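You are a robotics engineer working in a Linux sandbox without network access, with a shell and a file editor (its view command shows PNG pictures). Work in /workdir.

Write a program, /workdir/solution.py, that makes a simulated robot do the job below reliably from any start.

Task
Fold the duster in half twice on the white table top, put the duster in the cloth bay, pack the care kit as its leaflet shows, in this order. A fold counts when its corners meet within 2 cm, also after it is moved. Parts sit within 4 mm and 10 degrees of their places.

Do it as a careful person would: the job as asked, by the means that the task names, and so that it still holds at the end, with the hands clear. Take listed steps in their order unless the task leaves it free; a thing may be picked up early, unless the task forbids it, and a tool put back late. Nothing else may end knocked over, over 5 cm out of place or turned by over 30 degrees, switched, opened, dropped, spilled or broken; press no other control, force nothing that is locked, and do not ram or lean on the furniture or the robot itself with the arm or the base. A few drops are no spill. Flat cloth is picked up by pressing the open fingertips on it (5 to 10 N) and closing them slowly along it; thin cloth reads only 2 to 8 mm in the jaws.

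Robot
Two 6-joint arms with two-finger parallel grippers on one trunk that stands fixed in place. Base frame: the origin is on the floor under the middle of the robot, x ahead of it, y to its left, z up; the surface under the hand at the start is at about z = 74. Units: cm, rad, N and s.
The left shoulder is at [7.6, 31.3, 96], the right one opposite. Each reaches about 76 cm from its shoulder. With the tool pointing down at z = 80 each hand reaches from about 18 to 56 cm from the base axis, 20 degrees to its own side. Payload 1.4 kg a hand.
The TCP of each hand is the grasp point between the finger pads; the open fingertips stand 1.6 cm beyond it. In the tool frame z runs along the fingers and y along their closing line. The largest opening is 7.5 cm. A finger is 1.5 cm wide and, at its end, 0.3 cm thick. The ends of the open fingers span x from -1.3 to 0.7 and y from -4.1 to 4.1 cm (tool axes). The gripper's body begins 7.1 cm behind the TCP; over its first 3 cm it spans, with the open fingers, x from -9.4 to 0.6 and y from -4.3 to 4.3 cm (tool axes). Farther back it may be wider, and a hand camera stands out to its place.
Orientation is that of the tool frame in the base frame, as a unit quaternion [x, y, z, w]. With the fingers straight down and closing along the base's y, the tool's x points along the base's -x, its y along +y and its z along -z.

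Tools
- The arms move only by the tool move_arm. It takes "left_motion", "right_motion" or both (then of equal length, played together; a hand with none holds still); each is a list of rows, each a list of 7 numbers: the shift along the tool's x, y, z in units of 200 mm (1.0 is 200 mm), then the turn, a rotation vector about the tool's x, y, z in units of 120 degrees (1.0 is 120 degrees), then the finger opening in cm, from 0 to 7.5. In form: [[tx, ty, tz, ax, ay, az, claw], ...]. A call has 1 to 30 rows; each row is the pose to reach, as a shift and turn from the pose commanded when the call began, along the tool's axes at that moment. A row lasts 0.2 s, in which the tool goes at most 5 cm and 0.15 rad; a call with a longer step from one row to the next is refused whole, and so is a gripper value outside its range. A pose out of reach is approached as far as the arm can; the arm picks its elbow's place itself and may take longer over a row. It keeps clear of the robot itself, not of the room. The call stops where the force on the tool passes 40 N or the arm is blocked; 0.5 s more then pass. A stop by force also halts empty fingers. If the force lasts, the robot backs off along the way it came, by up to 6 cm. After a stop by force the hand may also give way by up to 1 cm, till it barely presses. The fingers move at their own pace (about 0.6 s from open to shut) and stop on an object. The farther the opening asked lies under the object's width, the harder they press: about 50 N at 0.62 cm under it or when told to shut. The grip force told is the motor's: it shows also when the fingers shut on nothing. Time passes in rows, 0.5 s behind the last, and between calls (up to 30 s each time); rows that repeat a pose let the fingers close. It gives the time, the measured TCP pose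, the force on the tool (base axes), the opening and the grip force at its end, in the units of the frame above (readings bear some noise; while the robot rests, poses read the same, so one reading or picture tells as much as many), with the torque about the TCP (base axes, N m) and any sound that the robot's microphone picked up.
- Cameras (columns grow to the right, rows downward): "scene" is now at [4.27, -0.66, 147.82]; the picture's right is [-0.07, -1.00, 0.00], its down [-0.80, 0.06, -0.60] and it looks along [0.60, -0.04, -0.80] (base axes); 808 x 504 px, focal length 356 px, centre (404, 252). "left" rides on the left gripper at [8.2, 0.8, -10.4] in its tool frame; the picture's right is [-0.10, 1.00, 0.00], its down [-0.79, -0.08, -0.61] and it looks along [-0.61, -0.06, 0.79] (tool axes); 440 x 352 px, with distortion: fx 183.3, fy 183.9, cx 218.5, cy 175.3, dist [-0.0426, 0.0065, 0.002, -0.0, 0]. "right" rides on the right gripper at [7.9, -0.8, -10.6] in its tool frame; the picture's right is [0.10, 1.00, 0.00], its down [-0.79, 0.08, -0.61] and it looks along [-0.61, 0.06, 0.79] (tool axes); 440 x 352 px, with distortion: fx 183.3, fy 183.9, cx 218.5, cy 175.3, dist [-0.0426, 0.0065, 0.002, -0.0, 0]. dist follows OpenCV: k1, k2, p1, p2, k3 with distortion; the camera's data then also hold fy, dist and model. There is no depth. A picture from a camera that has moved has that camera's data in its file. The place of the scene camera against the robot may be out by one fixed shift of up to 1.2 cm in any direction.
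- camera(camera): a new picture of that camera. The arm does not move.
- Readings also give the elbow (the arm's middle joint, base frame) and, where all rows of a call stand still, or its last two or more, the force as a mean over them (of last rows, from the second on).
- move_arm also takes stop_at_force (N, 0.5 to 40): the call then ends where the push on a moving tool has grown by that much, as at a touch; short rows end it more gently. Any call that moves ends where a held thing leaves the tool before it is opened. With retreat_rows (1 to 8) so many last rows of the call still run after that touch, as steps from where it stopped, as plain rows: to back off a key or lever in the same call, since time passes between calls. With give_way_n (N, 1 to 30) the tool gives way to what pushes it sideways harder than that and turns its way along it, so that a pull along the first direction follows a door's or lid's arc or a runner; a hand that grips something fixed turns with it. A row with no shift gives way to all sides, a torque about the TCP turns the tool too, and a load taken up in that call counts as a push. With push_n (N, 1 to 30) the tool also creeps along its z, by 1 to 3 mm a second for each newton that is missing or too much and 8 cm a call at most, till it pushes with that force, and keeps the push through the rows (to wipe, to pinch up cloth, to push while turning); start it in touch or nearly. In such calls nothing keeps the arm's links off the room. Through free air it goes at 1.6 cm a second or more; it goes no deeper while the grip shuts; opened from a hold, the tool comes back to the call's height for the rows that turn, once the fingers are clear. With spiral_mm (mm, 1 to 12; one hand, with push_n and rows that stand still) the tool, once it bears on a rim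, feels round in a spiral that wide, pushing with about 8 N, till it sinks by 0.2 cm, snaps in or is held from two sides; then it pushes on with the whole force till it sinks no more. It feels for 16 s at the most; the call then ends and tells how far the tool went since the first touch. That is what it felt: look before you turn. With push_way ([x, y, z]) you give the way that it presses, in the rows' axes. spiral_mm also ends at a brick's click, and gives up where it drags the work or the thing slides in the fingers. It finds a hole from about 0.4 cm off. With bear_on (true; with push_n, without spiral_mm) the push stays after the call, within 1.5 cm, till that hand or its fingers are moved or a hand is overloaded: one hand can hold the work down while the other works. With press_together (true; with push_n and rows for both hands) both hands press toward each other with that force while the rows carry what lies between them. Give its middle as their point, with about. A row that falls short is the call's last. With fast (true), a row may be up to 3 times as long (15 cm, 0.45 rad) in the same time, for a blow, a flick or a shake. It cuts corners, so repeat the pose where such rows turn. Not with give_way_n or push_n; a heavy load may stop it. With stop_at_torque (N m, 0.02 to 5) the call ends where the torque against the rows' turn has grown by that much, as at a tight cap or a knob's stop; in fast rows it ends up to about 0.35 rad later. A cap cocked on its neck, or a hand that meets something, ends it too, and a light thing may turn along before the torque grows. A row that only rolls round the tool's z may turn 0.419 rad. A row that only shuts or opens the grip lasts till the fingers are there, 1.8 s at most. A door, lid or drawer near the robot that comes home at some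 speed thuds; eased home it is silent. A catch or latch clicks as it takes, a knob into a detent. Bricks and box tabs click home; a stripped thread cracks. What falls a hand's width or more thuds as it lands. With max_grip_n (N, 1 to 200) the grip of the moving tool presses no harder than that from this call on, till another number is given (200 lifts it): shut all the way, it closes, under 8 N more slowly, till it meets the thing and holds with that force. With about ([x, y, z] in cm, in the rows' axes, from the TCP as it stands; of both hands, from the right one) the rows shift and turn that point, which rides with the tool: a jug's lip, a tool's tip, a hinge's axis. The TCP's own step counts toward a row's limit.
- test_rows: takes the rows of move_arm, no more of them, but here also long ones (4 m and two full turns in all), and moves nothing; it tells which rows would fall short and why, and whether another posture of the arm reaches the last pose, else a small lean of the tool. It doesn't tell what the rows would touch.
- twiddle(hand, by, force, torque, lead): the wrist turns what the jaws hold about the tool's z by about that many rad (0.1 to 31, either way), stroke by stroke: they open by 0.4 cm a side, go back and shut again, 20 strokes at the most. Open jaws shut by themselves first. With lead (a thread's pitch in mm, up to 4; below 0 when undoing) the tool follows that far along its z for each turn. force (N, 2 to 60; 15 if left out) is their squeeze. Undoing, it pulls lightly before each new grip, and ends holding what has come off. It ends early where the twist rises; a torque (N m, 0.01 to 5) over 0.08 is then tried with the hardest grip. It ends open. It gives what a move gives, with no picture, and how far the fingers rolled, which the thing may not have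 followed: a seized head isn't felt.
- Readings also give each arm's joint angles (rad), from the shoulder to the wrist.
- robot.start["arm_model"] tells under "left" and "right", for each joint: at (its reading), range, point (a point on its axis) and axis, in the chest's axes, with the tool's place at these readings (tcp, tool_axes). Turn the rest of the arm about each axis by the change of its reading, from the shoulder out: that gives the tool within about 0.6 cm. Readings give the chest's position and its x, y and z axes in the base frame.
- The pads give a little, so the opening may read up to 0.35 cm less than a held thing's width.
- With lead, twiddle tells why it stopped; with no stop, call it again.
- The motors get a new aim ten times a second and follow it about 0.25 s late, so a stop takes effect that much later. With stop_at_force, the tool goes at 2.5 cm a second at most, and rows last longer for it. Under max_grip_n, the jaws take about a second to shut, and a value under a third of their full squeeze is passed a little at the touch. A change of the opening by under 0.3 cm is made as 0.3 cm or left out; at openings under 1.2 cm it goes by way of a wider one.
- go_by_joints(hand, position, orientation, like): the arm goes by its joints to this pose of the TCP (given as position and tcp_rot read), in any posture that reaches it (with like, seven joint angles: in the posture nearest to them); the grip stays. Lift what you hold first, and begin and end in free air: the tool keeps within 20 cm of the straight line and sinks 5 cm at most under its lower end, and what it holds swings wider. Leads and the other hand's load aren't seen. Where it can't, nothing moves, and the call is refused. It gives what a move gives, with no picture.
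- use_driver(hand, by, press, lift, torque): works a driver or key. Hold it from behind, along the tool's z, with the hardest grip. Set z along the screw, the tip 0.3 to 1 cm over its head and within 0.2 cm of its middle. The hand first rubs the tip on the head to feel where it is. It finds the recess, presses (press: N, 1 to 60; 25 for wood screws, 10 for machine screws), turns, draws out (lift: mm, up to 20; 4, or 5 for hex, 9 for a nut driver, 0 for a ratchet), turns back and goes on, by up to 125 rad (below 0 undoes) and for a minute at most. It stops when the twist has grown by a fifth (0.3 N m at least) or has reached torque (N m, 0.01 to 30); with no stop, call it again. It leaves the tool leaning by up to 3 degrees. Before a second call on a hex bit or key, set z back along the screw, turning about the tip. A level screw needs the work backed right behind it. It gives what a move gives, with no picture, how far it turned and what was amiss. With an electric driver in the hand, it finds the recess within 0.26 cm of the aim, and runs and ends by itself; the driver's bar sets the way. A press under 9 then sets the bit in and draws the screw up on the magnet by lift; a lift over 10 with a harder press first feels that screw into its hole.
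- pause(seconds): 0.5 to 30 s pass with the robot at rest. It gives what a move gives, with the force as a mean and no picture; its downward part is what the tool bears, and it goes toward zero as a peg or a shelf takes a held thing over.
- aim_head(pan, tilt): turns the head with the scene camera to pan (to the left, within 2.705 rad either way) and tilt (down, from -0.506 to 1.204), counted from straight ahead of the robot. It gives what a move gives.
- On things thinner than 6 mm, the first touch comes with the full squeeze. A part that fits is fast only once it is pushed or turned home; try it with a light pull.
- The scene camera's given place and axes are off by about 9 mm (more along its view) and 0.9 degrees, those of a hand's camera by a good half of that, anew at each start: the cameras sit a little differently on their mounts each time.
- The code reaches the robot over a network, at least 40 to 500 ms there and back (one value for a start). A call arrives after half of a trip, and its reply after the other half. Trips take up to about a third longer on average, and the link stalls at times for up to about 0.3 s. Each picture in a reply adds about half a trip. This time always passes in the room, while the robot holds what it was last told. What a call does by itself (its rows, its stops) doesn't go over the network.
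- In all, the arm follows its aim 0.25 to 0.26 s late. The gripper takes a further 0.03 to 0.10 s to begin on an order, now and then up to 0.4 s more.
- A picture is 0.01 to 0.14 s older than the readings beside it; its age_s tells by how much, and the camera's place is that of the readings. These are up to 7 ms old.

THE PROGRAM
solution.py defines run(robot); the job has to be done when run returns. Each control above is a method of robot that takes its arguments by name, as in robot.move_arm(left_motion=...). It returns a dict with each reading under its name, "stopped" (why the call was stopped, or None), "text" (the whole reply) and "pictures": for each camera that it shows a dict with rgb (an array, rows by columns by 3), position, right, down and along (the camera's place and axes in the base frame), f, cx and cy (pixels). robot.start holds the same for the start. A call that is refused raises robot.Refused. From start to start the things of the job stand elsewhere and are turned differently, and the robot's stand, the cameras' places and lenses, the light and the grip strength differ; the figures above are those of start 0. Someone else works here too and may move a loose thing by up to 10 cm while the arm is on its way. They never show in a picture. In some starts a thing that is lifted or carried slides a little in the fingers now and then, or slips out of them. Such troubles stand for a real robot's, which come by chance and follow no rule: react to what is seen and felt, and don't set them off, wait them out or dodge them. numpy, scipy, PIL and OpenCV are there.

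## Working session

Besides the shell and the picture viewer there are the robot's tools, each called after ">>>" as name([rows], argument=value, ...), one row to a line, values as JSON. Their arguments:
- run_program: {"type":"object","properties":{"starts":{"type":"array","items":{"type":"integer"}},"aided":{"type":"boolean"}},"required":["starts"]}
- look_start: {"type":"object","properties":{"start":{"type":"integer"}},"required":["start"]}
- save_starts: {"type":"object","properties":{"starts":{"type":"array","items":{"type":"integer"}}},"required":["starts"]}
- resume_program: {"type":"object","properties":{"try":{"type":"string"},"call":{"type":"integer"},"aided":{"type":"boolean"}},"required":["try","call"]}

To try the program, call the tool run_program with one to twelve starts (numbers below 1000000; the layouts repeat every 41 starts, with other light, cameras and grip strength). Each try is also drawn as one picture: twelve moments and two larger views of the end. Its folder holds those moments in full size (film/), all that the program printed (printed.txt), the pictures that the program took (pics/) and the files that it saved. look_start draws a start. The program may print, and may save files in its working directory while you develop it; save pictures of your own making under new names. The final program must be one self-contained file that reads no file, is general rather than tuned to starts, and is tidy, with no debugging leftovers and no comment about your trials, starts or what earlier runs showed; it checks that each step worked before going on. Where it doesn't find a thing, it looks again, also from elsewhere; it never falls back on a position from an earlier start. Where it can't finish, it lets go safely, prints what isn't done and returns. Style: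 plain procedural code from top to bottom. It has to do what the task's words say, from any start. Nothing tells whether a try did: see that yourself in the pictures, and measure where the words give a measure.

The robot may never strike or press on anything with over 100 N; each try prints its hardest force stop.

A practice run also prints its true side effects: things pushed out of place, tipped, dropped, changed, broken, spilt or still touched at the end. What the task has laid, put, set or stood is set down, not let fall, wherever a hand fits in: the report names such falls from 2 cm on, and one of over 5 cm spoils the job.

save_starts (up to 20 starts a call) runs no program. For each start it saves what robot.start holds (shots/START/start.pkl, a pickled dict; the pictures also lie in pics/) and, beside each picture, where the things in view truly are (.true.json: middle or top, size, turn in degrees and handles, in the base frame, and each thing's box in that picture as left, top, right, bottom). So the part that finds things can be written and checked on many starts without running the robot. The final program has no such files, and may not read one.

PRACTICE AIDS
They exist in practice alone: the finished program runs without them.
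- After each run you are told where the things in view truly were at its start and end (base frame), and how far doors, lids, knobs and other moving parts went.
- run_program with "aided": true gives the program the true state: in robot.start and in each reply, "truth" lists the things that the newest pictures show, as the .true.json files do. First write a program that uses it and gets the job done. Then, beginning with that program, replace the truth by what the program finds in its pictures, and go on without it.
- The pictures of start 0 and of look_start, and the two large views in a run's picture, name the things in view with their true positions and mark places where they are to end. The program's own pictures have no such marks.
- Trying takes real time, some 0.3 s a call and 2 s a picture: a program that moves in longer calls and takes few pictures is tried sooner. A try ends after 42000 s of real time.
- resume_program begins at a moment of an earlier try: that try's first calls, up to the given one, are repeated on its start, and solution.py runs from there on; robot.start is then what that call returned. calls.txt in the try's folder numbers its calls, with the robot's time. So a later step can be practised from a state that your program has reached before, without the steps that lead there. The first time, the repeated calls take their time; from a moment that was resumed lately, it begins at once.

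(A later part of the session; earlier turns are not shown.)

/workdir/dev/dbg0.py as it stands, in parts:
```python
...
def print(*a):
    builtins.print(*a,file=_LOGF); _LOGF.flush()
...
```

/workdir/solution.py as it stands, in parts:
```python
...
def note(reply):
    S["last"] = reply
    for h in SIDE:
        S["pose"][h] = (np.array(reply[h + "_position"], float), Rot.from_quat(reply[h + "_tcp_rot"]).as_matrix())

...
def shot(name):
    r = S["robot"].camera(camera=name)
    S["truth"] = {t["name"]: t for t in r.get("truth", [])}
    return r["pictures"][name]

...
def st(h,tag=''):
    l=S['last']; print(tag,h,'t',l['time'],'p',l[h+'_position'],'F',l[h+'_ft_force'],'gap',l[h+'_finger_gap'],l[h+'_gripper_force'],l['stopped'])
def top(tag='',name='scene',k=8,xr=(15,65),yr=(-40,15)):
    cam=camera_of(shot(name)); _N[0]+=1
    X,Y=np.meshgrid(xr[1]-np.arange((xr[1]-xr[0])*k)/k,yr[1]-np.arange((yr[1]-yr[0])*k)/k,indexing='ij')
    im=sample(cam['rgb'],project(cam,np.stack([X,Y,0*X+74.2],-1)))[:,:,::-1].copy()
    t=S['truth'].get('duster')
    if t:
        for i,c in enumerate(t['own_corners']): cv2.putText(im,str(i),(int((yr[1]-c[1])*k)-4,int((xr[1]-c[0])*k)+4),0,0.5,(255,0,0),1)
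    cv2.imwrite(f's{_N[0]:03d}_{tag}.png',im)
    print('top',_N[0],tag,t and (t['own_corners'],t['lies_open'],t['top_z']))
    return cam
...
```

```bash
cd /workdir; cat dev/cl0.py dev/e2.py
```

```text
def touch(h):
    p,R=S['pose'][h]
    go(h,[p[0],p[1],74.3],step=0.5,stop_at_force=4)
def pinch(hs,w=3.0,f=6):
    play({h:swing(h,[([*xy,86],R,w),([*xy,77.3],R)]) for h,(xy,R) in hs.items()})
    for h,(xy,R) in hs.items():
        touch(h); st(h,'touch')
        p,R=S['cmd'][h]
        rows=[(p,R,w)]*2+[(p,R,g) for g in np.arange(w,0.3,-0.4)]+[(p,R,0)]*3
        r=play({h:rows},push_n=f); st(h,'pinch')
        if r['stopped']: p,R=S['cmd'][h]; play({h:[(p,R,0)]*4},push_n=f); st(h,'pinch2')
        go(h,p+[0,0,4]); sync(h); st(h,'up')
def both(L,Rr,step=2.5,**o):
    n=len(L); pl=[];pr=[]
    save=dict(S['cmd'])
    for a,b in zip(L,Rr):
        k=max(len(line('left',[a],step=step)),len(line('right',[b],step=step)))
        for h,t,pp in(('left',a,pl),('right',b,pr)):
            p0,R0=S['cmd'][h]; R1=R0 if t[1] is None else t[1]; w=rotvec(R0.T@R1); g=t[2] if len(t)>2 else S['grip'][h]
            pp+=[(p0+(np.array(t[0])-p0)*i/k,R0@rot(w*i/k),g) for i in range(1,k+1)]
            S['cmd'][h]=(np.array(t[0],float),R1)
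    S['cmd']=save
    return play({'left':pl,'right':pr},**o)
def park(hs=('left','right')):
    play({h:swing(h,[([*S['cmd'][h][0][:2],max(92,S['cmd'][h][0][2])],None),([25,SIDE[h]*46,97],tool(SIDE[h]*0.5))]) for h in hs})
def release(hs,g=3.0):
    play({h:line(h,[(None,None,g)],hold=2) for h in hs})
    play({h:line(h,[(S['cmd'][h][0]+[0,0,8],None)]) for h in hs})
def stretch(y0,z,x,RL,RR,d0):
    both([([x,y0+d0/2,z],RL)],[([x,y0-d0/2,z],RR)])
    for k in range(1,9):
        dd=d0+2*k
        both([([x,y0+dd/2,z],RL)],[([x,y0-dd/2,z],RR)])
        m=np.linalg.norm(S['pose']['left'][0]-S['pose']['right'][0]); l=S['last']
        print('stretch',dd,round(m,2),l['left_ft_force'],l['right_ft_force'],l['left_finger_gap'],l['right_finger_gap'])
        if dd-m>1.5: break
    return m
def run(robot):
    resume(robot)
    C=corners(); mid=np.array(S['truth']['duster']['centre'][:2])
    a=C[3][:2]+unit(mid-C[3][:2])*1.0; b=C[2][:2]+unit(mid-C[2][:2])*1.2
    pinch({'left':(a,tool(d(-50)))},3); snap('left')
    pinch({'right':(b,tool(d(20),d(10)))},3); snap('right')
    RL,RR=tool(d(-30),d(35)),tool(d(30),d(35))
    y0=-12
    both([([32,0,90],None)],[([46,-18,90],None)])
    m=stretch(y0,102,46,RL,RR,21); snap()
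    R2L,R2R=tool(d(-30),d(15)),tool(d(30),d(15))
    pts=((50,101),(46,94),(38,85),(28,78.5),(25,77.5))
    both([([x,y0+m/2,z],R) for (x,z),R in zip(pts,(RL,RL,RL,R2L,R2L))],[([x,y0-m/2,z],R) for (x,z),R in zip(pts,(RR,RR,RR,R2R,R2R))]); top('laid');snap('left');snap('right')
    release(SIDE); park(); top('free')
```

View /workdir/start0/pics/000_scene.png

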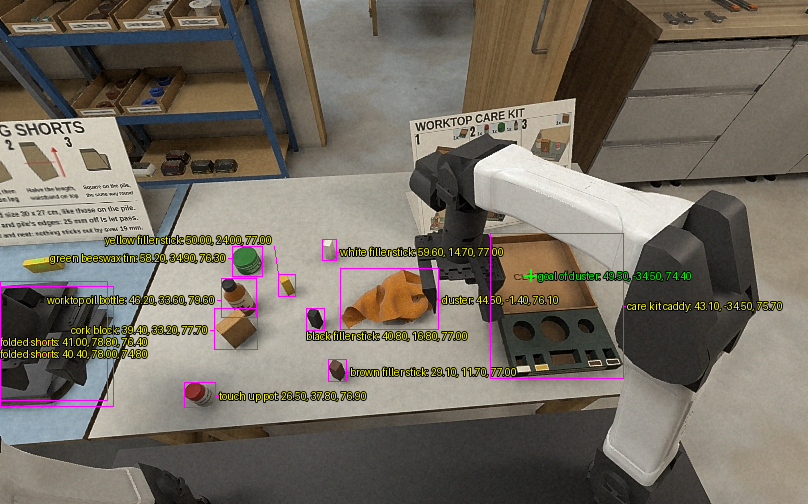

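```bash
cd /workdir; cat dev/show.py; ls runs/008_start5 runs/009_start5; cat runs/008_start5/log.txt; cat runs/009_start5/log.txt; python3 dev/show.py runs/008_start5; cat shots/5/pics/000_scene.true.json | python3 -c "
import json,sys
for t in json.load(sys.stdin): print(t)
" | cut -c1-700
```

```text
import sys,glob,cv2,numpy as np,os
run=sys.argv[1]; 
if not os.path.isdir(run): run=sorted(glob.glob(f'/workdir/runs/*_start{run}*'))[-1]
fs=sorted(glob.glob(run+'/s[0-9]*.png')+glob.glob(run+'/s[0-9]*.jpg'))
if len(sys.argv)>2 and sys.argv[2]!='all':
    sel=[]
    for a in sys.argv[2].split(','):
        sel+=range(int(a.split('-')[0]),int(a.split('-')[-1])+1)
    fs=[f for f in fs if int(os.path.basename(f)[1:4]) in sel]
H=int(sys.argv[3]) if len(sys.argv)>3 else 352
rows=[];cur=[];W=1760
for f in fs:
    im=cv2.imread(f); im=cv2.resize(im,(im.shape[1]*H//im.shape[0],H),interpolation=cv2.INTER_AREA if H<im.shape[0] else cv2.INTER_CUBIC)
    cv2.putText(im,os.path.basename(f)[1:-4],(4,16),0,0.55,(0,0,255),2)
    if sum(c.shape[1] for c in cur)+im.shape[1]>W and cur: rows.append(cur);cur=[]
    cur.append(im)
rows.append(cur)
rows=[np.hstack(r) for r in rows]; W=max(r.shape[1] for r in rows)
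cv2.imwrite('/tmp/m.png',np.vstack([np.pad(r,((0,0),(0,W-r.shape[1]),(0,0))) for r in rows])); print(run,len(fs))
runs/008_start5:
calls.txt
film
film.png
log.txt
pics
printed.txt
s001_scene_.png
s002_tent.png
s003_kite.png
s004_right_.png
s005_scene_.png
s006_laid.png
s007_free.png
solution.py

runs/009_start5:
calls.txt
film
film.png
log.txt
pics
printed.txt
s001_left_.png
s002_right_.png
s003_scene_.png
s004_laid.png
s005_left_.png
s006_right_.png
s007_free.png
solution.py
touch left t 10.0 p [42.43, -1.63, 76.04] F [3.9, -1.8, -0.3] gap 3.01 0.1 stopped in row 6 (left hand): the force on the tool changed by as much as was asked; the commanded pose now lies on the row's line, as far along as the tool got
pinch left t 13.9 p [43.13, -1.88, 76.53] F [1.7, -1.9, 6.4] gap 0.21 54.2 None
up left t 15.1 p [42.14, -1.1, 77.29] F [4.1, -4.1, -0.3] gap 0.17 53.9 None
snap 1 scene  ([[33.4, -23.1, 86.0], [39.0, -29.1, 77.0], [42.0, -26.1, 89.9], [36.1, -23.2, 111.2]], 0.17, 112.8)
top 2 tent ([[30.8, -21.4, 74.1], [40.1, -28.5, 74.0], [41.9, -19.6, 74.1], [35.4, -9.7, 86.3]], 0.23, 87.3)
top 3 kite ([[31.8, -18.1, 74.0], [40.2, -27.2, 74.0], [41.9, -19.5, 74.1], [35.5, -0.8, 79.0]], 0.28, 80.6)
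touch right t 30.1 p [38.05, -23.69, 75.9] F [0.0, -0.3, 0.8] gap 2.95 0.0 stopped in row 6 (right hand): the force on the tool changed by as much as was asked; the commanded pose now lies on the row's line, as far along as the tool got
pinch right t 34.4 p [38.23, -23.88, 75.69] F [0.0, 0.3, 6.4] gap 0.15 54.3 None
up right t 35.6 p [37.55, -23.89, 78.46] F [0.5, 0.1, -0.7] gap 0.15 54.0 None
snap 4 right  ([[31.9, -17.7, 74.1], [41.0, -26.6, 74.1], [42.3, -19.3, 74.1], [35.5, -0.7, 78.8]], 0.3, 80.3)
stretch 26 25.33 [0.1, -1.4, -1.5] [0.8, 0.4, 0.3] 0.17 0.15
stretch 28 27.27 [0.9, -1.8, 0.3] [0.0, 0.6, -1.3] 0.17 0.15
stretch 30 28.66 [1.7, -1.8, 0.3] [-1.4, 1.2, -0.5] 0.17 0.15
stretch 32 29.7 [0.5, -2.0, 1.0] [-0.8, 2.9, 0.2] 0.17 0.15
snap 5 scene  ([[42.9, -18.6, 79.7], [47.4, -28.4, 87.8], [50.8, -17.2, 82.4], [44.5, -0.1, 97.0]], 0.25, 99.3)
top 6 laid ([[43.9, -16.4, 74.1], [38.0, -28.6, 74.1], [49.2, -15.0, 74.1], [30.1, -0.6, 77.4]], 0.41, 79.5)
top 7 free ([[44.4, -16.1, 74.0], [37.9, -28.1, 74.1], [49.7, -14.8, 74.1], [27.7, -1.9, 74.1]], 0.44, 79.3)
touch left t 62.2 p [28.11, -3.08, 76.0] F [0.0, -1.1, 0.6] gap 2.97 0.1 stopped in row 7 (left hand): the force on the tool changed by as much as was asked; the commanded pose now lies on the row's line, as far along as the tool got
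pinch left t 67.1 p [28.3, -3.0, 75.89] F [-1.3, 0.8, 6.0] gap 0.14 51.1 None
up left t 68.3 p [27.87, -2.6, 78.03] F [0.1, 0.6, -1.0] gap 0.14 51.1 None
snap 1 left  ([[46.0, -16.9, 74.1], [37.9, -28.1, 74.1], [49.8, -14.6, 74.1], [27.1, -2.3, 74.3]], 0.44, 79.1)
touch right t 74.1 p [48.67, -15.15, 75.91] F [0.1, -0.5, 0.8] gap 2.95 0.1 stopped in row 6 (right hand): the force on the tool changed by as much as was asked; the commanded pose now lies on the row's line, as far along as the tool got
pinch right t 82.7 p [48.99, -14.77, 75.78] F [-3.0, -2.5, 7.1] gap 0.21 9.6 None
up right t 83.9 p [48.4, -15.16, 77.68] F [-0.1, -0.2, -1.7] gap 0.22 9.8 None
snap 2 right  ([[46.2, -17.2, 74.1], [37.9, -28.1, 74.1], [49.6, -14.8, 76.5], [27.2, -2.5, 74.3]], 0.42, 78.9)
stretch 23 22.4 [2.1, -3.0, 1.7] [3.3, 1.3, 0.0] 0.14 0.22
stretch 25 23.32 [1.5, -2.7, 0.5] [1.9, 2.7, 0.2] 0.14 0.22
snap 3 scene  ([[50.6, -9.0, 78.7], [43.3, -23.3, 76.7], [47.4, -22.8, 102.1], [47.3, -3.3, 98.8]], 0.15, 102.7)
   SHORT ["left hand out of reach, approached as far as the arm can: row 18 (row 18: the arm would meet the robot's body; short by 1.2 cm and 0.0 rad)", "right hand out of reach, approached as far as the arm can: row 18 (row 18: the arm would meet the robot's body; short by 1.0 cm and 0.0 rad)"]
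   SHORT ["left hand out of reach, approached as far as the arm can: row 18 (row 18: the arm would meet the robot's body; short by 1.2 cm and 0.0 rad)", "right hand out of reach, approached as far as the arm can: row 18 (row 18: the arm would meet the robot's body; short by 1.0 cm and 0.0 rad)"]
top 4 laid ([[48.0, -7.8, 74.2], [46.5, -24.8, 75.2], [27.8, -22.8, 77.3], [27.6, -3.5, 74.3]], 0.62, 77.9)
snap 5 left  ([[48.0, -7.8, 74.2], [46.5, -24.8, 75.2], [27.8, -22.8, 77.3], [27.6, -3.5, 74.3]], 0.62, 77.9)
snap 6 right  ([[48.0, -7.8, 74.2], [46.5, -24.8, 75.2], [27.8, -22.8, 77.3], [27.6, -3.5, 74.3]], 0.62, 77.9)
top 7 free ([[48.1, -7.7, 74.2], [46.4, -24.8, 75.2], [26.9, -24.4, 76.4], [27.9, -3.3, 74.2]], 0.62, 77.5)
runs/008_start5 7
time_s
things
```

View /tmp/m.png

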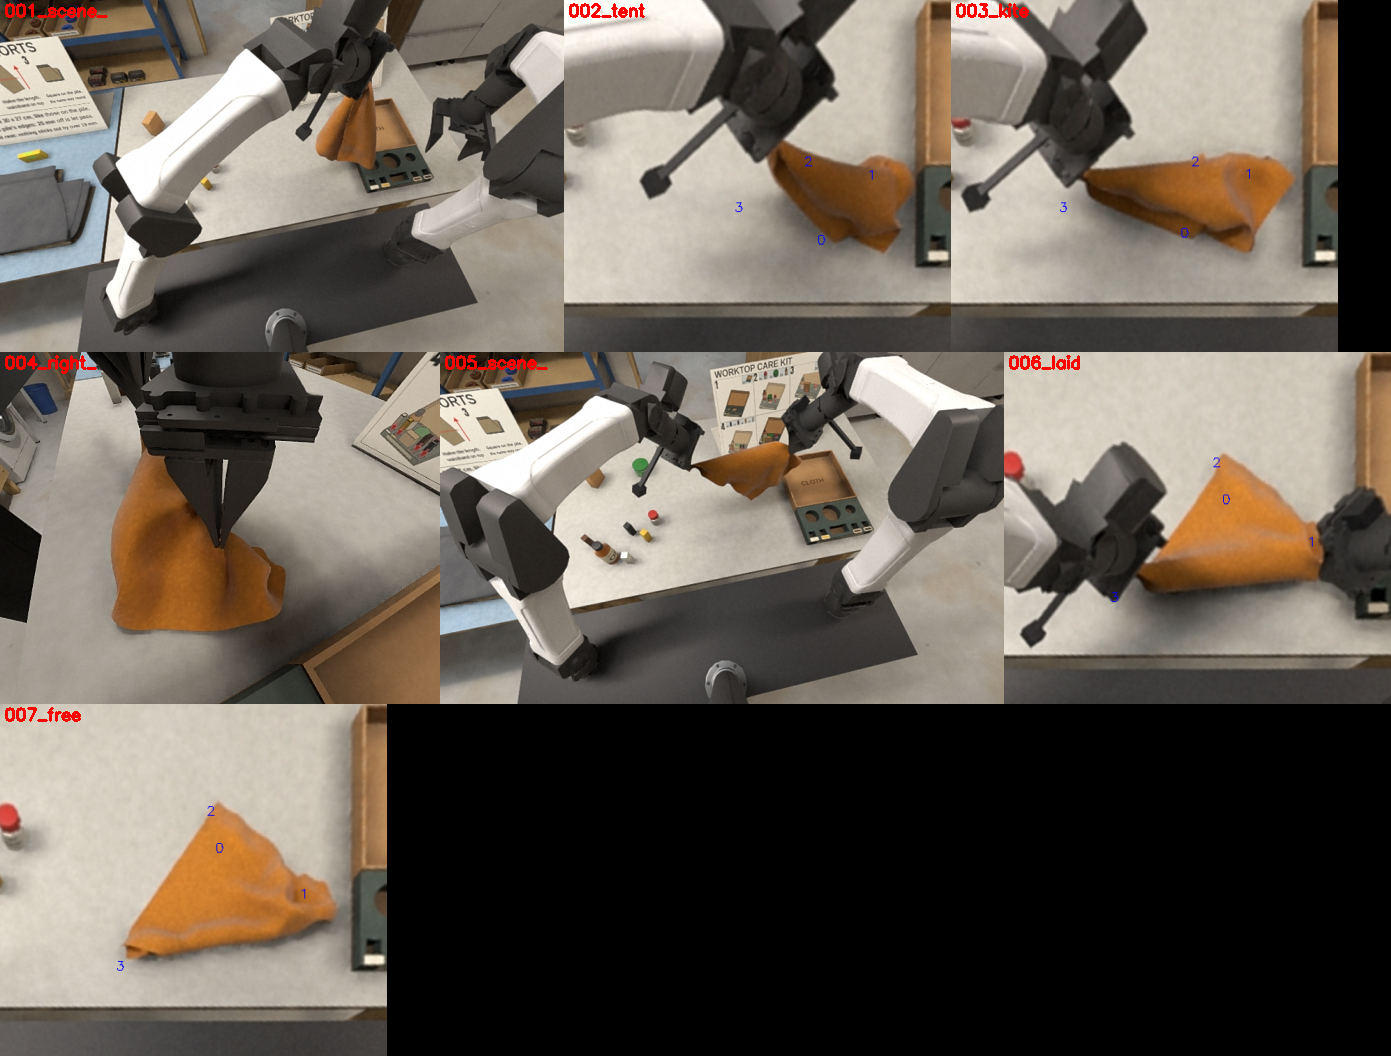

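```bash
cd /workdir; python3 dev/show.py runs/009_start5; python3 -c "
import json
for t in json.load(open('shots/5/pics/000_scene.true.json'))['things']: print(t)
" | cut -c1-600
```

```text
runs/009_start5 7
{'name': 'duster', 'centre': [45.0, -14.4, 76.0], 'corners': [[46.9, -2.4, 74.6], [42.2, -1.1, 74.1], [42.2, -23.0, 74.6], [48.6, -24.8, 74.1]], 'top_z': 80.3, 'own_corners': [[39.8, -17.1, 74.1], [48.6, -24.8, 74.1], [41.0, -18.5, 78.3], [42.2, -1.1, 74.1]], 'lies_open': 0.21, 'box': [392, 161, 490, 204]}
{'name': 'white table top', 'top': [56.0, -12.0, 74.0], 'size': [118.0, 68.0], 'yaw': -90.0}
{'name': 'cloth bay', 'top': [49.5, -44.5, 74.4], 'size': [20.8, 20.8], 'yaw': -90.0}
{'name': 'worktop oil bottle', 'centre': [34.1, 28.6, 79.6], 'size': [4.4, 4.4, 11.2], 'yaw': 174.0, 'tilt': 0, 'foot_top_z': [74.0, 85.2], 'box': [239, 215, 277, 251]}
{'name': 'green beeswax tin', 'centre': [67.2, 16.9, 76.3], 'size': [5.9, 5.9, 4.6], 'yaw': 47.0, 'tilt': 0, 'foot_top_z': [74.0, 78.6], 'box': [302, 101, 329, 131]}
{'name': 'touch up pot', 'centre': [44.4, 13.7, 76.9], 'size': [3.2, 3.2, 5.8], 'yaw': -108.0, 'tilt': 0, 'foot_top_z': [74.0, 79.8], 'box': [320, 179, 338, 203]}
{'name': 'cork block', 'centre': [65.6, 33.7, 77.7], 'size': [5.7, 2.7, 7.5], 'yaw': 153.0, 'tilt': 0, 'foot_top_z': [74.0, 81.5], 'box': [230, 101, 263, 142]}
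{'name': 'brown filler stick', 'centre': [40.1, 34.7, 77.0], 'size': [1.9, 1.9, 6.0], 'yaw': 42.0, 'tilt': 0, 'foot_top_z': [74.0, 80.0], 'box': [224, 204, 242, 226]}
{'name': 'white filler stick', 'centre': [31.9, 22.8, 77.0], 'size': [1.9, 1.9, 6.0], 'yaw': -10.0, 'tilt': 0, 'foot_top_z': [74.0, 80.0], 'box': [278, 235, 297, 253]}
{'name': 'black filler stick', 'centre': [41.8, 21.8, 77.0], 'size': [1.9, 1.9, 6.0], 'yaw': 137.0, 'tilt': 0, 'foot_top_z': [74.0, 80.0], 'box': [284, 193, 303, 215]}
{'name': 'yellow filler stick', 'centre': [38.3, 16.8, 77.0], 'size': [1.9, 1.9, 6.0], 'yaw': 135.0, 'tilt': 0, 'foot_top_z': [74.0, 80.0], 'box': [307, 204, 324, 226]}
{'name': 'folded shorts', 'centre': [41.0, 68.8, 76.4], 'size': [31.7, 27.8, 1.6], 'yaw': -89.0, 'tilt': 0, 'foot_top_z': [75.3, 77.4], 'box': [2, 169, 157, 281]}
{'name': 'folded shorts', 'centre': [40.4, 67.9, 74.8], 'size': [31.7, 27.8, 1.6], 'yaw': -91.0, 'tilt': 0, 'foot_top_z': [73.7, 75.8], 'box': [41, 175, 164, 285]}
{'name': 'care kit caddy', 'centre': [43.1, -44.5, 75.7], 'size': [22.0, 34.7, 3.4], 'yaw': -90.0, 'tilt': 0, 'foot_top_z': [74.0, 77.4], 'box': [523, 113, 642, 253]}
```

View /tmp/m.png

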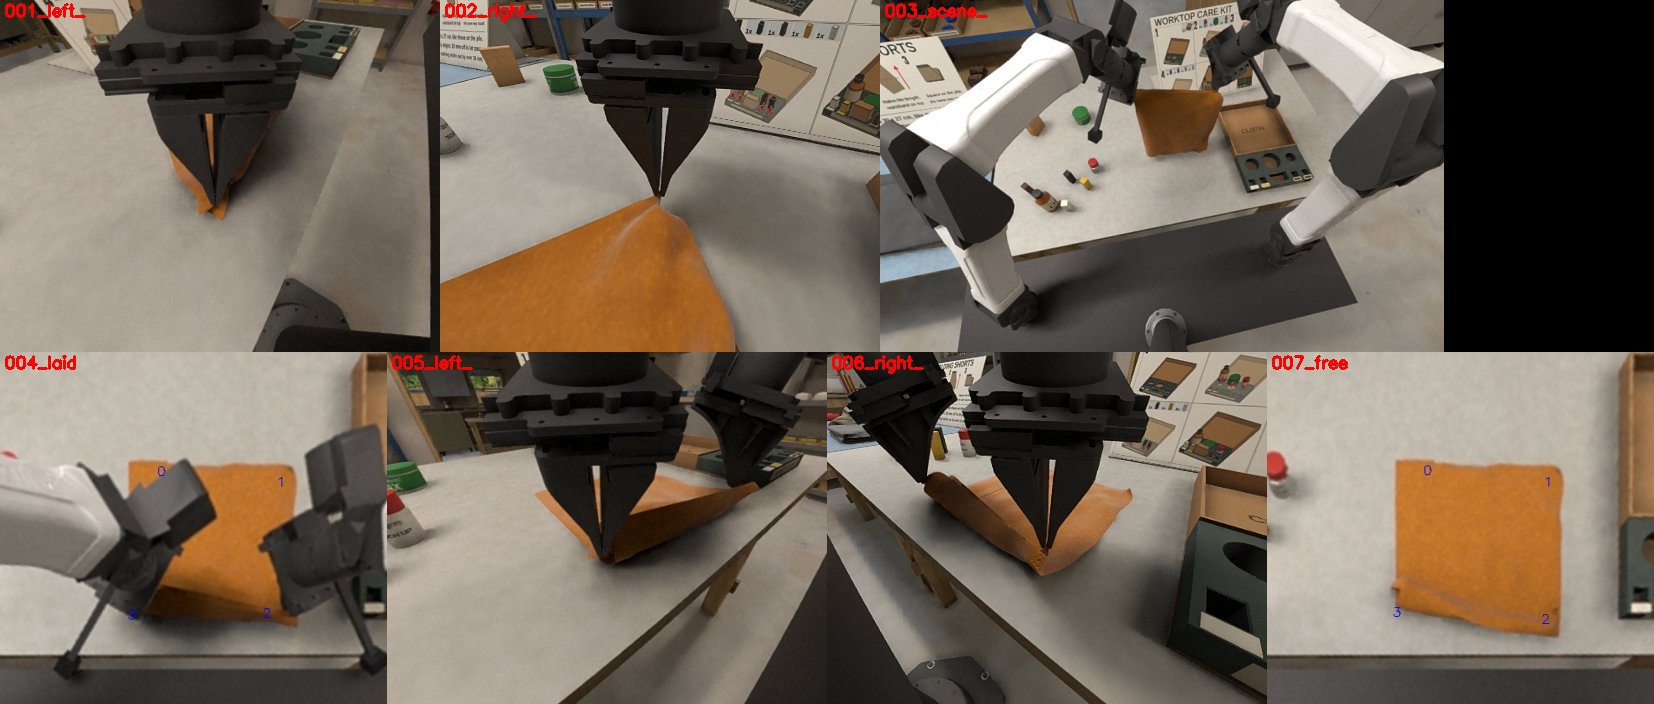

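```bash
cd /workdir; cat > /tmp/a.py <<'E'
import json,pickle,numpy as np,cv2
for s in range(31):
    T={t['name']:t for t in json.load(open(f'shots/{s}/pics/000_scene.true.json'))['things']}
    st=pickle.load(open(f'shots/{s}/start.pkl','rb'))
    tb=np.array(T['white table top']['top'][:2]); D=T.get('duster')
    im=st['pictures']['scene']['rgb']; col=None
    if D:
        b=D['box']; px=im[b[1]:b[3],b[0]:b[2]].reshape(-1,3).astype(int); px=px[(px[:,0]-px[:,2])>80]; col=np.median(px,0) if len(px) else None
    ys=sorted(round(t['centre'][1]-tb[1]) for n,t in T.items() if any(k in n for k in('stick','pot','tin','cork','bottle')))
    print(s,tb,col,D and np.round(np.array(D['own_corners'][3])-[*tb,74],0),ys)
E
python3 /tmp/a.py; ls start0 start0/pics; python3 -c "
import json
print([t['name'] for t in json.load(open('/workdir/shots/0/pics/000_scene.true.json'))['things']])"
```

```text
0 [56. -2.] [167.5 102.5  39. ] [-17.  12.   0.] [14, 17, 19, 26, 35, 36, 37, 40]
1 [56. -7.] [169. 103.  40.] [-11.   9.   0.] [16, 18, 20, 30, 37, 40, 41, 44]
2 [61. -7.] [185. 119.  48.] [-16.  13.   1.] [16, 19, 28, 28, 38, 39, 40, 44]
3 [ 51. -12.] [206. 119.  44.] [-8. 11.  0.] [15, 26, 27, 34, 38, 38, 38, 46]
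4 [ 51. -17.] [155.5  96.   37. ] [-16.  10.   0.] [14, 14, 20, 27, 27, 37, 39, 47]
5 [ 56. -12.] [179. 110.  45.] [-14.  11.   0.] [26, 29, 29, 34, 35, 41, 46, 47]
6 [51. -2.] [149.  94.  39.] [-24.   9.   0.] [16, 16, 23, 30, 38, 39, 47, 48]
7 [46. -7.] [149.  85.  30.] [-12.  11.   0.] [15, 19, 22, 30, 31, 31, 37, 42]
8 [ 61. -12.] [162.  98.  38.] [-11.  18.   3.] [18, 18, 27, 28, 29, 35, 37, 47]
9 [ 51. -17.] [178. 115.  56.] [ 4. 10.  0.] [17, 22, 24, 32, 33, 37, 39, 44]
10 [46. -7.] [152.  94.  41.] [-11.  12.   0.] [13, 17, 20, 21, 21, 36, 47, 51]
11 [ 56. -12.] [166.  99.  39.] [-8. 13.  0.] [13, 22, 27, 28, 29, 30, 37, 41]
12 [ 51. -17.] [168. 103.  39.] [-14.  15.   0.] [15, 27, 33, 35, 36, 37, 40, 46]
13 [56. -7.] [154.  92.  35.] [-23.  11.   0.] [11, 14, 21, 21, 28, 30, 37, 51]
14 [51. -2.] [152.  88.  34.] [-18.  17.   0.] [16, 21, 29, 30, 34, 40, 42, 44]
15 [56. -7.] [184. 110.  44.] [-7. 11.  0.] [13, 22, 27, 28, 29, 40, 44, 54]
16 [51. -2.] [168. 104.  47.] [-12.  11.   0.] [14, 18, 18, 21, 23, 25, 34, 36]
17 [61.  3.] [179. 114.  48.] [-17.  19.   0.] [12, 12, 22, 32, 32, 33, 34, 51]
18 [66. -2.] [211. 127.  58.] [-9. 13.  0.] [13, 21, 25, 28, 33, 37, 50, 51]
19 [ 51. -12.] [200. 127.  49.] [-18.   9.   0.] [20, 20, 22, 29, 30, 40, 46, 48]
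20 [61.  3.] [176. 104.  45.] [-0. 17.  0.] [9, 27, 28, 34, 38, 39, 46, 51]
21 [ 56. -17.] [202. 122.  51.] [-14.  10.   0.] [14, 20, 28, 31, 31, 38, 40, 40]
22 [56. -7.] [162. 102.  48.] [-6. 10.  2.] [12, 17, 25, 28, 32, 39, 44, 46]
23 [61.  3.] [177. 111.  43.] [-5. 12.  0.] [11, 16, 17, 31, 31, 32, 42, 47]
24 [ 51. -12.] [147.  87.  33.] [-18.  12.   0.] [14, 19, 29, 31, 32, 40, 43, 47]
25 [ 46. -12.] [178. 109.  43.] [-10.  11.   0.] [12, 20, 21, 26, 29, 32, 50, 51]
26 [56.  3.] [176. 116.  48.] [-11.  19.   0.] [13, 15, 21, 24, 29, 29, 37, 51]
start0:
pics

start0/pics:
000_left.json
000_left.png
000_right.json
000_right.png
000_scene.json
000_scene.png
['duster', 'white table top', 'cloth bay', 'worktop oil bottle', 'green beeswax tin', 'touch up pot', 'cork block', 'brown filler stick', 'white filler stick', 'black filler stick', 'yellow filler stick', 'care kit caddy', 'folded shorts', 'folded shorts']Traceback (most recent call last):
  File "/tmp/a.py", line 5, in <module>
    tb=np.array(T['white table top']['top'][:2]); D=T.get('duster')
                ~^^^^^^^^^^^^^^^^^^^
KeyError: 'white table top'
```

```bash
cd /workdir/dev; cat > core1.py <<'E'
import math

import cv2
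import numpy as np
from scipy.optimize import least_squares
from scipy.spatial.transform import Rotation

# Lengths are in cm, angles in rad, positions in the base frame unless a name says otherwise.
TABLE_Z = 74.0
OPEN = 7.5
UP = np.array([0.0, 0.0, 1.0])
SIDE = {"left": 1.0, "right": -1.0}
TIP = np.array([0.0, 0.0, 1.6])

# The arms' build: a yaw joint on a column, three pitch joints, a side joint and a roll joint.
BASE = {"left": np.array([6.0, 30.0, 96.0]), "right": np.array([6.0, -30.0, 96.0])}
WRIST_IN_TOOL = np.array([-4.4, 0.0, -16.64])
UPPER, FORE, WRIST_LINK, SHOULDER_OUT, FORE_BEND = 26.4, 25.22, 7.39, 2.0, 0.2404
LOW = np.array([-2.58, -1.53, 0.035, -1.535, -1.535, -2.059])
HIGH = np.array([2.58, 2.05, 3.054, 1.535, 1.535, 2.059])

S = {}


class Failed(Exception):
    """A step could not be done."""


# ---------------------------------------------------------------- geometry

def rot(v):
    return Rotation.from_rotvec(v).as_matrix()


def rotvec(m):
    return Rotation.from_matrix(m).as_rotvec()


def norm(v):
    return float(np.linalg.norm(v))


def unit(v):
    return np.asarray(v, float) / (norm(v) + 1e-12)


def wrap(angle, period=2 * math.pi):
    return (angle + period / 2) % period - period / 2


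def at(xy, z):
    return np.array([xy[0], xy[1], z], float)


def heading(angle):
    return np.array([math.cos(angle), math.sin(angle)])


def angle_of(v):
    return math.atan2(v[1], v[0])


def left_of(v):
    return np.array([-v[1], v[0]])


def tool(yaw=0.0, pitch=0.0, roll=0.0):
    """Fingers down, then leaning towards the heading yaw by pitch; they close across that heading."""
    return rot([0, 0, yaw]) @ rot([0, -pitch, 0]) @ rot([roll, 0, 0]) @ np.diag([-1.0, 1.0, -1.0])


def bearing(hand, p):
    return angle_of(np.asarray(p, float)[:2] - BASE[hand][:2])


def wrist_angles(hand, p, R):
    w = p + R @ WRIST_IN_TOOL - BASE[hand]
    local = rot([0, 0, -angle_of(w)]) @ R
    z = local[:, 2]
    link = unit([z[0], 0, z[2]])
    x = np.array([link[2], 0, -link[0]])
    return np.array([math.atan2(link[0], link[2]) % (2 * math.pi), math.asin(np.clip(z[1], -1, 1)),
                     math.atan2(np.cross(x, local[:, 0]) @ z, x @ local[:, 0])])


def wrist_pose(hand, p, angles):
    local = rot([0, angles[0] - math.pi, 0]) @ rot([angles[1], 0, 0]) @ np.diag([-1.0, 1.0, -1.0])
    local = local @ rot([0, 0, angles[2]])
    across = -(local @ WRIST_IN_TOOL)[1] / max(norm((p - BASE[hand])[:2]), 1e-6)
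    return rot([0, 0, bearing(hand, p) - math.asin(np.clip(across, -1, 1))]) @ local


def joints_for(hand, p, R):
    w = p + R @ WRIST_IN_TOOL - BASE[hand]
    aim, side, roll = wrist_angles(hand, p, R)
    out = norm(w[:2]) - WRIST_LINK * math.sin(aim) - SHOULDER_OUT
    high = w[2] - WRIST_LINK * math.cos(aim)
    span = math.hypot(out, high)
    if not 5 < span < UPPER + FORE - 0.05:
        return None
    bend = math.acos((span ** 2 - UPPER ** 2 - FORE ** 2) / (2 * UPPER * FORE))
    shoulder = math.atan2(out, high) - math.atan2(FORE * math.sin(bend), UPPER + FORE * math.cos(bend))
    elbow = bend + FORE_BEND
    return np.array([angle_of(w), shoulder, elbow, wrap(aim - shoulder - elbow), side, roll])


def margin(hand, p, R):
    """How far the nearest joint is from its limit at this pose; below zero it is out of reach."""
    q = joints_for(hand, p, R)
    if q is None:
        return -1.0
    return float(min((q - LOW).min(), (HIGH - q).min(), q[2] - FORE_BEND - 0.25))


# ---------------------------------------------------------------- moving

def note(reply):
    S["last"] = reply
    for hand in SIDE:
        S["pose"][hand] = (np.array(reply[hand + "_position"], float),
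                           Rotation.from_quat(reply[hand + "_tcp_rot"]).as_matrix())
    return reply


def gap(hand):
    return S["last"][hand + "_finger_gap"]


def play(frames, **options):
    """Runs rows given as {hand: (position, axes, opening)} and keeps track of the commanded poses."""
    for first in range(0, len(frames), 30):
        chunk = frames[first:first + 30]
        motions = {}
        for hand in chunk[0]:
            p0, R0 = S["aim"][hand]
            motions[hand + "_motion"] = [
                [float(v) for v in (*(R0.T @ (p - p0) / 20), *(rotvec(R0.T @ R) / math.radians(120)), opening)]
                for p, R, opening in (frame[hand] for frame in chunk)]
        reply = note(S["robot"].move_arm(**motions, **options))
        whole = not reply["stopped"]
        for hand, (p, R, opening) in chunk[-1].items():
            short = hand + " hand out of reach" in reply["text"]
            whole = whole and not short
            S["grip"][hand] = opening
            S["aim"][hand] = S["pose"][hand] if reply["stopped"] or short or "push_n" in options else (p, R)
        if not whole:
            print("   PLAY", reply["stopped"], [l for l in reply["text"].split("\n") if "out of reach" in l])  # DEV
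            return False
    return True


def rows_through(frames, step=4.8):
    """Fills in rows between frames so that no hand passes the limits of a row."""
    last = {hand: S["aim"][hand] for hand in frames[0]}
    rows = []
    for frame in frames:
        turns = {hand: rotvec(last[hand][1].T @ frame[hand][1]) for hand in frame}
        count = max(1, *(math.ceil(max(norm(frame[hand][0] - last[hand][0]) / step, norm(turns[hand]) / 0.145))
                         for hand in frame))
        for share in np.arange(1, count + 1) / count:
            rows.append({hand: (last[hand][0] + (p - last[hand][0]) * share,
                                last[hand][1] @ rot(turns[hand] * share), opening)
                         for hand, (p, _, opening) in frame.items()})
        last = {hand: frame[hand][:2] for hand in frame}
    return rows


def reachable_pose(hand, p, angles):
    """The pose with these wrist angles, the fingers leaning outwards as much as the reach needs."""
    for lean in np.arange(0, 1.5, 0.02):
        R = wrist_pose(hand, p, angles - [lean, 0, 0])
        if margin(hand, p, R) > 0.03:
            return R
    return wrist_pose(hand, p, angles)


def travel(ways, step=4.0, **options):
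    """Takes each hand through its list of (position, axes); the hands pass their way points together."""
    last = {hand: (S["aim"][hand][0], wrist_angles(hand, *S["aim"][hand])) for hand in ways}
    frames = []
    for goals in zip(*ways.values()):
        goals = {hand: (p, wrist_angles(hand, p, R)) for hand, (p, R) in zip(ways, goals)}
        count = max(1, *(math.ceil(max(norm(p - last[hand][0]) / step, np.abs(a - last[hand][1]).max() / 0.12))
                         for hand, (p, a) in goals.items()))
        for share in np.arange(1, count + 1) / count:
            frame = {}
            for hand, (p, angles) in goals.items():
                p0, angles0 = last[hand]
                between = p0 + (p - p0) * share
                frame[hand] = (between, reachable_pose(hand, between, angles0 + (angles - angles0) * share),
                               S["grip"][hand])
            frames.append(frame)
        last = goals
    return play(rows_through(frames), **options)


def straight(hand, p, R=None, step=3.0, rest=0, **options):
    """Moves in a straight line without changing the lean for the sake of reach."""
    frame = {hand: (np.asarray(p, float), S["aim"][hand][1] if R is None else R, S["grip"][hand])}
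    return play(rows_through([frame], step) + [frame] * rest, **options)


def set_grip(hands, openings, **options):
    return play([{hand: (*S["aim"][hand], opening) for hand in hands} for opening in openings], **options)


def park(*hands):
    """Lifts the hands and takes them to the sides, out of the scene camera's way."""
    ways = {}
    for hand in hands:
        p, R = S["aim"][hand]
        ways[hand] = [(at(p, max(p[2], 94.0)), R),
                      (np.array([24.0, 46.0 * SIDE[hand], 98.0]), tool(0.7 * SIDE[hand], 0.1))]
    travel(ways)


# ---------------------------------------------------------------- cameras

def picture(name):
    reply = S["robot"].camera(camera=name)
    S["truth"] = {t["name"]: t for t in reply.get("truth", [])}  # DEV
    return camera_of(reply["pictures"][name])


def camera_of(shot):
    axes = np.array([shot["right"], shot["down"], shot["along"]], float).T
    return {"p": np.array(shot["position"], float), "R": Rotation.from_matrix(axes).as_matrix(),
            "f": np.array([shot["f"], shot.get("fy", shot["f"])], float),
            "c": np.array([shot["cx"], shot["cy"]], float),
            "dist": np.array(shot.get("dist", np.zeros(5)), float), "rgb": np.asarray(shot["rgb"], np.uint8)}


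def distort(xy, k):
    x, y = xy[..., 0], xy[..., 1]
    r2 = np.minimum(x * x + y * y, 3.5)
    radial = 1 + r2 * (k[0] + r2 * (k[1] + r2 * k[4]))
    return np.stack([x * radial + 2 * k[2] * x * y + k[3] * (r2 + 2 * x * x),
                     y * radial + k[2] * (r2 + 2 * y * y) + 2 * k[3] * x * y], -1)


def project(cam, points):
    q = (np.asarray(points, float) - cam["p"]) @ cam["R"]
    return distort(q[..., :2] / np.maximum(q[..., 2:], 0.5), cam["dist"]) * cam["f"] + cam["c"]


def rays(cam, pixels):
    seen = (np.asarray(pixels, float) - cam["c"]) / cam["f"]
    xy = seen.copy()
    for _ in range(8):
        xy += seen - distort(xy, cam["dist"])
    return np.concatenate([xy, np.ones_like(xy[..., :1])], -1) @ cam["R"].T


def on_plane(cam, pixels, z):
    d = rays(cam, pixels)
    return cam["p"] + d * ((z - cam["p"][2]) / np.minimum(d[..., 2], -1e-3))[..., None]


def sample(image, pixels):
    pixels = np.asarray(pixels, np.float32)
    flat = pixels.reshape(-1, pixels.shape[-2] if pixels.ndim > 2 else 1, 2)
    out = cv2.remap(image, flat, None, cv2.INTER_LINEAR, borderMode=cv2.BORDER_REPLICATE)
    return out.reshape(pixels.shape[:-1] + image.shape[2:])


def moved(cam, d):
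    return dict(cam, p=cam["p"] + d[:3], R=rot(d[3:]) @ cam["R"])

E
cat > dbg1.py <<'E'

import pickle, builtins
_LOGF=open('log.txt','w')
def print(*a):
    builtins.print('%6.1f'%S.get('last',{}).get('time',0),*a,file=_LOGF); _LOGF.flush()
np.set_printoptions(suppress=True,precision=2,linewidth=200)
d=math.radians
_N=[0]
def tr():
    t=S.get('truth',{}).get('duster')
    return t and (t['own_corners'],t['lies_open'],t['top_z'])
def keep(cam,tag,pts=()):
    _N[0]+=1
    im=cam['rgb'][:,:,::-1].copy()
    for p in pts:
        u=project(cam,p); cv2.drawMarker(im,(int(round(u[0])),int(round(u[1]))),(255,0,0),cv2.MARKER_CROSS,9,1)
    cv2.imwrite(f's{_N[0]:03d}_{tag}.png',im if im.shape[1]>500 else im[::-1,::-1])
def snap(name='scene',tag=''):
    c=picture(name); keep(c,name+tag); print('snap',_N[0],name,tag,tr()); return c
def st(h,tag=''):
    l=S['last']; print(tag,h,'p',l[h+'_position'],'F',l[h+'_ft_force'],'gap',l[h+'_finger_gap'],l[h+'_gripper_force'],l['stopped'])
def top(tag='',cam=None,pts=(),k=7,c=None):
    cam=cam or picture('scene'); _N[0]+=1
    c=c if c is not None else S['zone']['middle']
    x1,y1=c[0]+25,c[1]+25
    X,Y=np.meshgrid(x1-np.arange(50*k)/k,y1-np.arange(50*k)/k,indexing='ij')
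    im=sample(cam['rgb'],project(cam,np.stack([X,Y,0*X+74.2],-1)))[:,:,::-1].copy()
    t=S['truth'].get('duster')
    if t:
        for i,q in enumerate(t['own_corners']): cv2.putText(im,str(i),(int((y1-q[1])*k)-4,int((x1-q[0])*k)+4),0,0.5,(255,0,0),1)
    for q in pts: cv2.drawMarker(im,(int((y1-q[1])*k),int((x1-q[0])*k)),(0,160,0),cv2.MARKER_CROSS,9,1)
    cv2.imwrite(f's{_N[0]:03d}_{tag}.png',im)
    print('top',_N[0],tag,tr())
    return cam
def dev_begin(robot):
    S.update(robot=robot, pose={})
    r=note(robot.pause(seconds=0.5)); S['aim']=dict(S['pose'])
    S['grip']={h:(0 if r[h+'_gripper_force']>5 else min(7.5,round(r[h+'_finger_gap'],1))) for h in SIDE}
    picture('scene')
E
cat > cl1.py <<'E'

# ---------------------------------------------------------------- the duster

def cloth_mask(rgb):
    r, g, b = np.moveaxis(cv2.GaussianBlur(rgb, (0, 0), 0.7).astype(np.float32) + 2, -1, 0)
    mask = ((r > 1.3 * g) & (r < 2.4 * g) & (r > 2.5 * b) & (r > 35)).astype(np.uint8)
    return cv2.morphologyEx(mask, cv2.MORPH_CLOSE, np.ones((3, 3), np.uint8))


def cloth_outline(cam, z, near, radius):
    """The outline, on the level z, of the largest orange patch that comes within radius of near."""
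    best, most = None, 12.0
    for contour in cv2.findContours(cloth_mask(cam["rgb"]), cv2.RETR_EXTERNAL, cv2.CHAIN_APPROX_NONE)[0]:
        if len(contour) < 30:
            continue
        points = on_plane(cam, contour[:, 0], z)[:, :2]
        apart = np.linalg.norm(points - near, axis=1)
        points = points[apart < 55]
        if apart.min() < radius and len(points) > 20:
            area = cv2.contourArea(points.astype(np.float32))
            if area > most:
                best, most = points, area
    return best


def middle_of(outline):
    m = cv2.moments(outline.astype(np.float32))
    return np.array([m["m10"], m["m01"]]) / m["m00"]


def see_cloth(tag=""):
    cam = picture("scene")
    outline = cloth_outline(cam, TABLE_Z + 0.2, S["zone"]["middle"], 25)
    top(tag, cam)  # DEV
    if outline is None:
        raise Failed("the duster is not to be seen")
    return outline


def farthest(points, direction):
    reach = points @ direction
    return points[reach > reach.max() - 0.15].mean(0)


def tip_pose(hand, tip, yaw=None, pitch=0.0, headroom=0.0):
    """The pose that has the fingertips at tip, leaning no more than the reach needs."""
    tip = np.asarray(tip, float)
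    yaw = bearing(hand, tip) if yaw is None else yaw
    for lean in np.arange(pitch, 1.55, 0.03):
        R = tool(yaw, lean)
        if min(margin(hand, tip - R @ TIP + UP * up, R) for up in (0, headroom)) > 0.1:
            break
    return tip - R @ TIP, R


def tip_of(hand):
    p, R = S["pose"][hand]
    return p + R @ TIP


def press_down(hand, openings, force):
    """Presses the fingertips straight down on what lies under them while the fingers move."""
    way = [float(v) for v in S["aim"][hand][1].T @ -UP]
    return set_grip([hand], openings, push_n=force, push_way=way)


def let_up(hand, height):
    """Lifts the hand after pressing and takes the pose reached as the commanded one."""
    straight(hand, S["aim"][hand][0] + UP * height)
    S["aim"][hand] = S["pose"][hand]


def find_corner(hand, guess, out, yaw=None, width=3.0):
    """Finds a corner of the duster with the hand's camera and feels the table's height there."""
    place = guess + S["shift"][hand]
    z = S["floor"][hand]
    p, R = tip_pose(hand, at(place, z), yaw, headroom=8)
    S["grip"][hand] = width
    here = S["aim"][hand]
    travel({hand: [(at(here[0], max(here[0][2], z + 12)), here[1]), (p + UP * 11, R), (p + UP * 7, R)]})
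    for look in range(2):
        cam = picture(hand)
        outline = cloth_outline(cam, z + 0.2, place, 7)
        if outline is None:
            return None
        place = farthest(outline[np.linalg.norm(outline - place, axis=1) < 7], out)
        keep(cam, hand + "_corner", [at(place, z + 0.2)])  # DEV
        print("corner", hand, look, place, "z", z, "guess", guess)  # DEV
        if look == 0:
            straight(hand, at(place - 1.5 * out, z + 2) - R @ TIP, R)
            press_down(hand, [width] * 10, 3)
            z = tip_of(hand)[2] - 0.2
            st(hand, "felt")  # DEV
            let_up(hand, 4)
            straight(hand, at(place, z + 3.5) - R @ TIP, R)
    S["shift"][hand] = 0.5 * (S["shift"][hand] + place - guess)
    S["floor"][hand] = z
    return at(place, z), R


def pinch(hand, tip, R, width=3.0, force=6):
    S["grip"][hand] = width
    straight(hand, tip + UP * 3 - R @ TIP, R)
    straight(hand, tip + UP * 0.6 - R @ TIP, R, step=1.5)
    closing = [float(v) for v in np.arange(width - 0.4, 0.5, -0.4)]
    if not press_down(hand, [width] * 6 + closing + [0.0] * 3, force):
        press_down(hand, [0.0] * 4, force)
    st(hand, "pinch")  # DEV
    print("   asked", tip, "got", tip_of(hand))  # DEV
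    let_up(hand, 3.5)
    st(hand, "up")  # DEV


def take_corner(hand, guess, out, yaw=None, inset=1.4):
    found = find_corner(hand, guess, out, yaw)
    if found is None:
        return False
    pinch(hand, found[0] - at(out, 0) * inset, found[1])
    return True


def let_go(*hands):
    set_grip(hands, [1.0, 2.0, 2.6])
    travel({hand: [(S["aim"][hand][0] + UP * 7, S["aim"][hand][1])] for hand in hands}, step=2.0)


def both_poses(x, y, z, span, pitch=0.0):
    return {hand: tip_pose(hand, [x, y + SIDE[hand] * span / 2, S["floor"][hand] + z], -0.4 * SIDE[hand], pitch)
            for hand in SIDE}


def both_through(stations, step=3.0):
    poses = [both_poses(*station) for station in stations]
    return travel({hand: [pose[hand] for pose in poses] for hand in SIDE}, step=step)


def stretch(x, y, z, span):
    """Draws the hands apart till the cloth between them is taut; gives their distance then."""
    both_through([(x, y, z, span)])
    slack = span - norm(tip_of("left") - tip_of("right"))
    while span < 44:
        span += 1.5
        both_through([(x, y, z, span)])
        apart = norm(tip_of("left") - tip_of("right"))
        print("stretch", span, round(apart, 2), gap("left"), gap("right"))  # DEV
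        if span - apart > 1.6:
            break
    return apart


def lay_towards_robot(x_far, x_near, y, hang, span):
    both_through([(x_far, y, hang + 2, span), (x_far - 3, y, hang - 3, span),
                  (x_far - 0.7 * hang, y, 0.35 * hang, span), (x_near + 3, y, 3.0, span), (x_near, y, 1.0, span)])


def corner_cycle(outline):
    zone = S["zone"]
    y = zone["middle"][1]
    middle = middle_of(outline)
    tail = farthest(outline, np.array([0.0, 1.0]))
    near = outline[np.linalg.norm(outline - tail, axis=1) < 6]
    if not take_corner("left", tail, unit(tail - near.mean(0))):
        return
    x = zone["near"] + 11
    z = S["floor"]["left"]
    here = tip_of("left")
    travel({"left": [tip_pose("left", at(0.5 * (here[:2] + middle), z + 18)), tip_pose("left", [x, y - 6, z + 38])]})
    snap()  # DEV
    travel({"left": [tip_pose("left", [x, y - 10, z + 36]), tip_pose("left", [x, y - 5, z + 26]),
                     tip_pose("left", [x, y + 8, z + 10]), tip_pose("left", [x, y + 19, z + 3], -0.6)]}, step=3.0)
    outline = see_cloth("kite")
    held = tip_of("left")[:2] - S["shift"]["left"]
    end = outline[np.argmax(np.linalg.norm(outline - held, axis=1))]
    if not take_corner("right", end, unit(end - held), inset=2.0):
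        return
    span = stretch(zone["near"] + 22, y, 24, 26)
    snap()  # DEV
    lay_towards_robot(zone["near"] + 24, zone["near"], y, 20, span)
    let_go("right")
    park("right")
    outline = see_cloth("triangle")
    out = heading(-0.2)
    if not take_corner("right", farthest(outline, out), out):
        return
    both_through([(zone["near"] + 14, y, 16, 20)])
    span = stretch(zone["far"] - 4, y, 31, 20)
    snap()  # DEV
    lay_towards_robot(zone["far"], zone["near"], y, 28, span)
    top("laid")  # DEV
    let_go("left", "right")
    park("left", "right")
    see_cloth("free")

E
cat > e3.py <<'E'
def dev_zone():
    tb=np.array(S['truth']['white table top']['top'][:2])
    near=max(26,tb[0]-30); far=min(tb[0]+6,62)
    S['zone']={'near':near,'far':far,'middle':np.array([near+14,tb[1]])}
    S['shift']={h:np.zeros(2) for h in SIDE}; S['floor']={h:74.2 for h in SIDE}
def run(robot):
    dev_begin(robot); park('left','right'); picture('scene'); dev_zone()
    corner_cycle(see_cloth('start'))
E
cat core1.py dbg1.py cl1.py e3.py > ../solution.py
```

```text
(no output)
```

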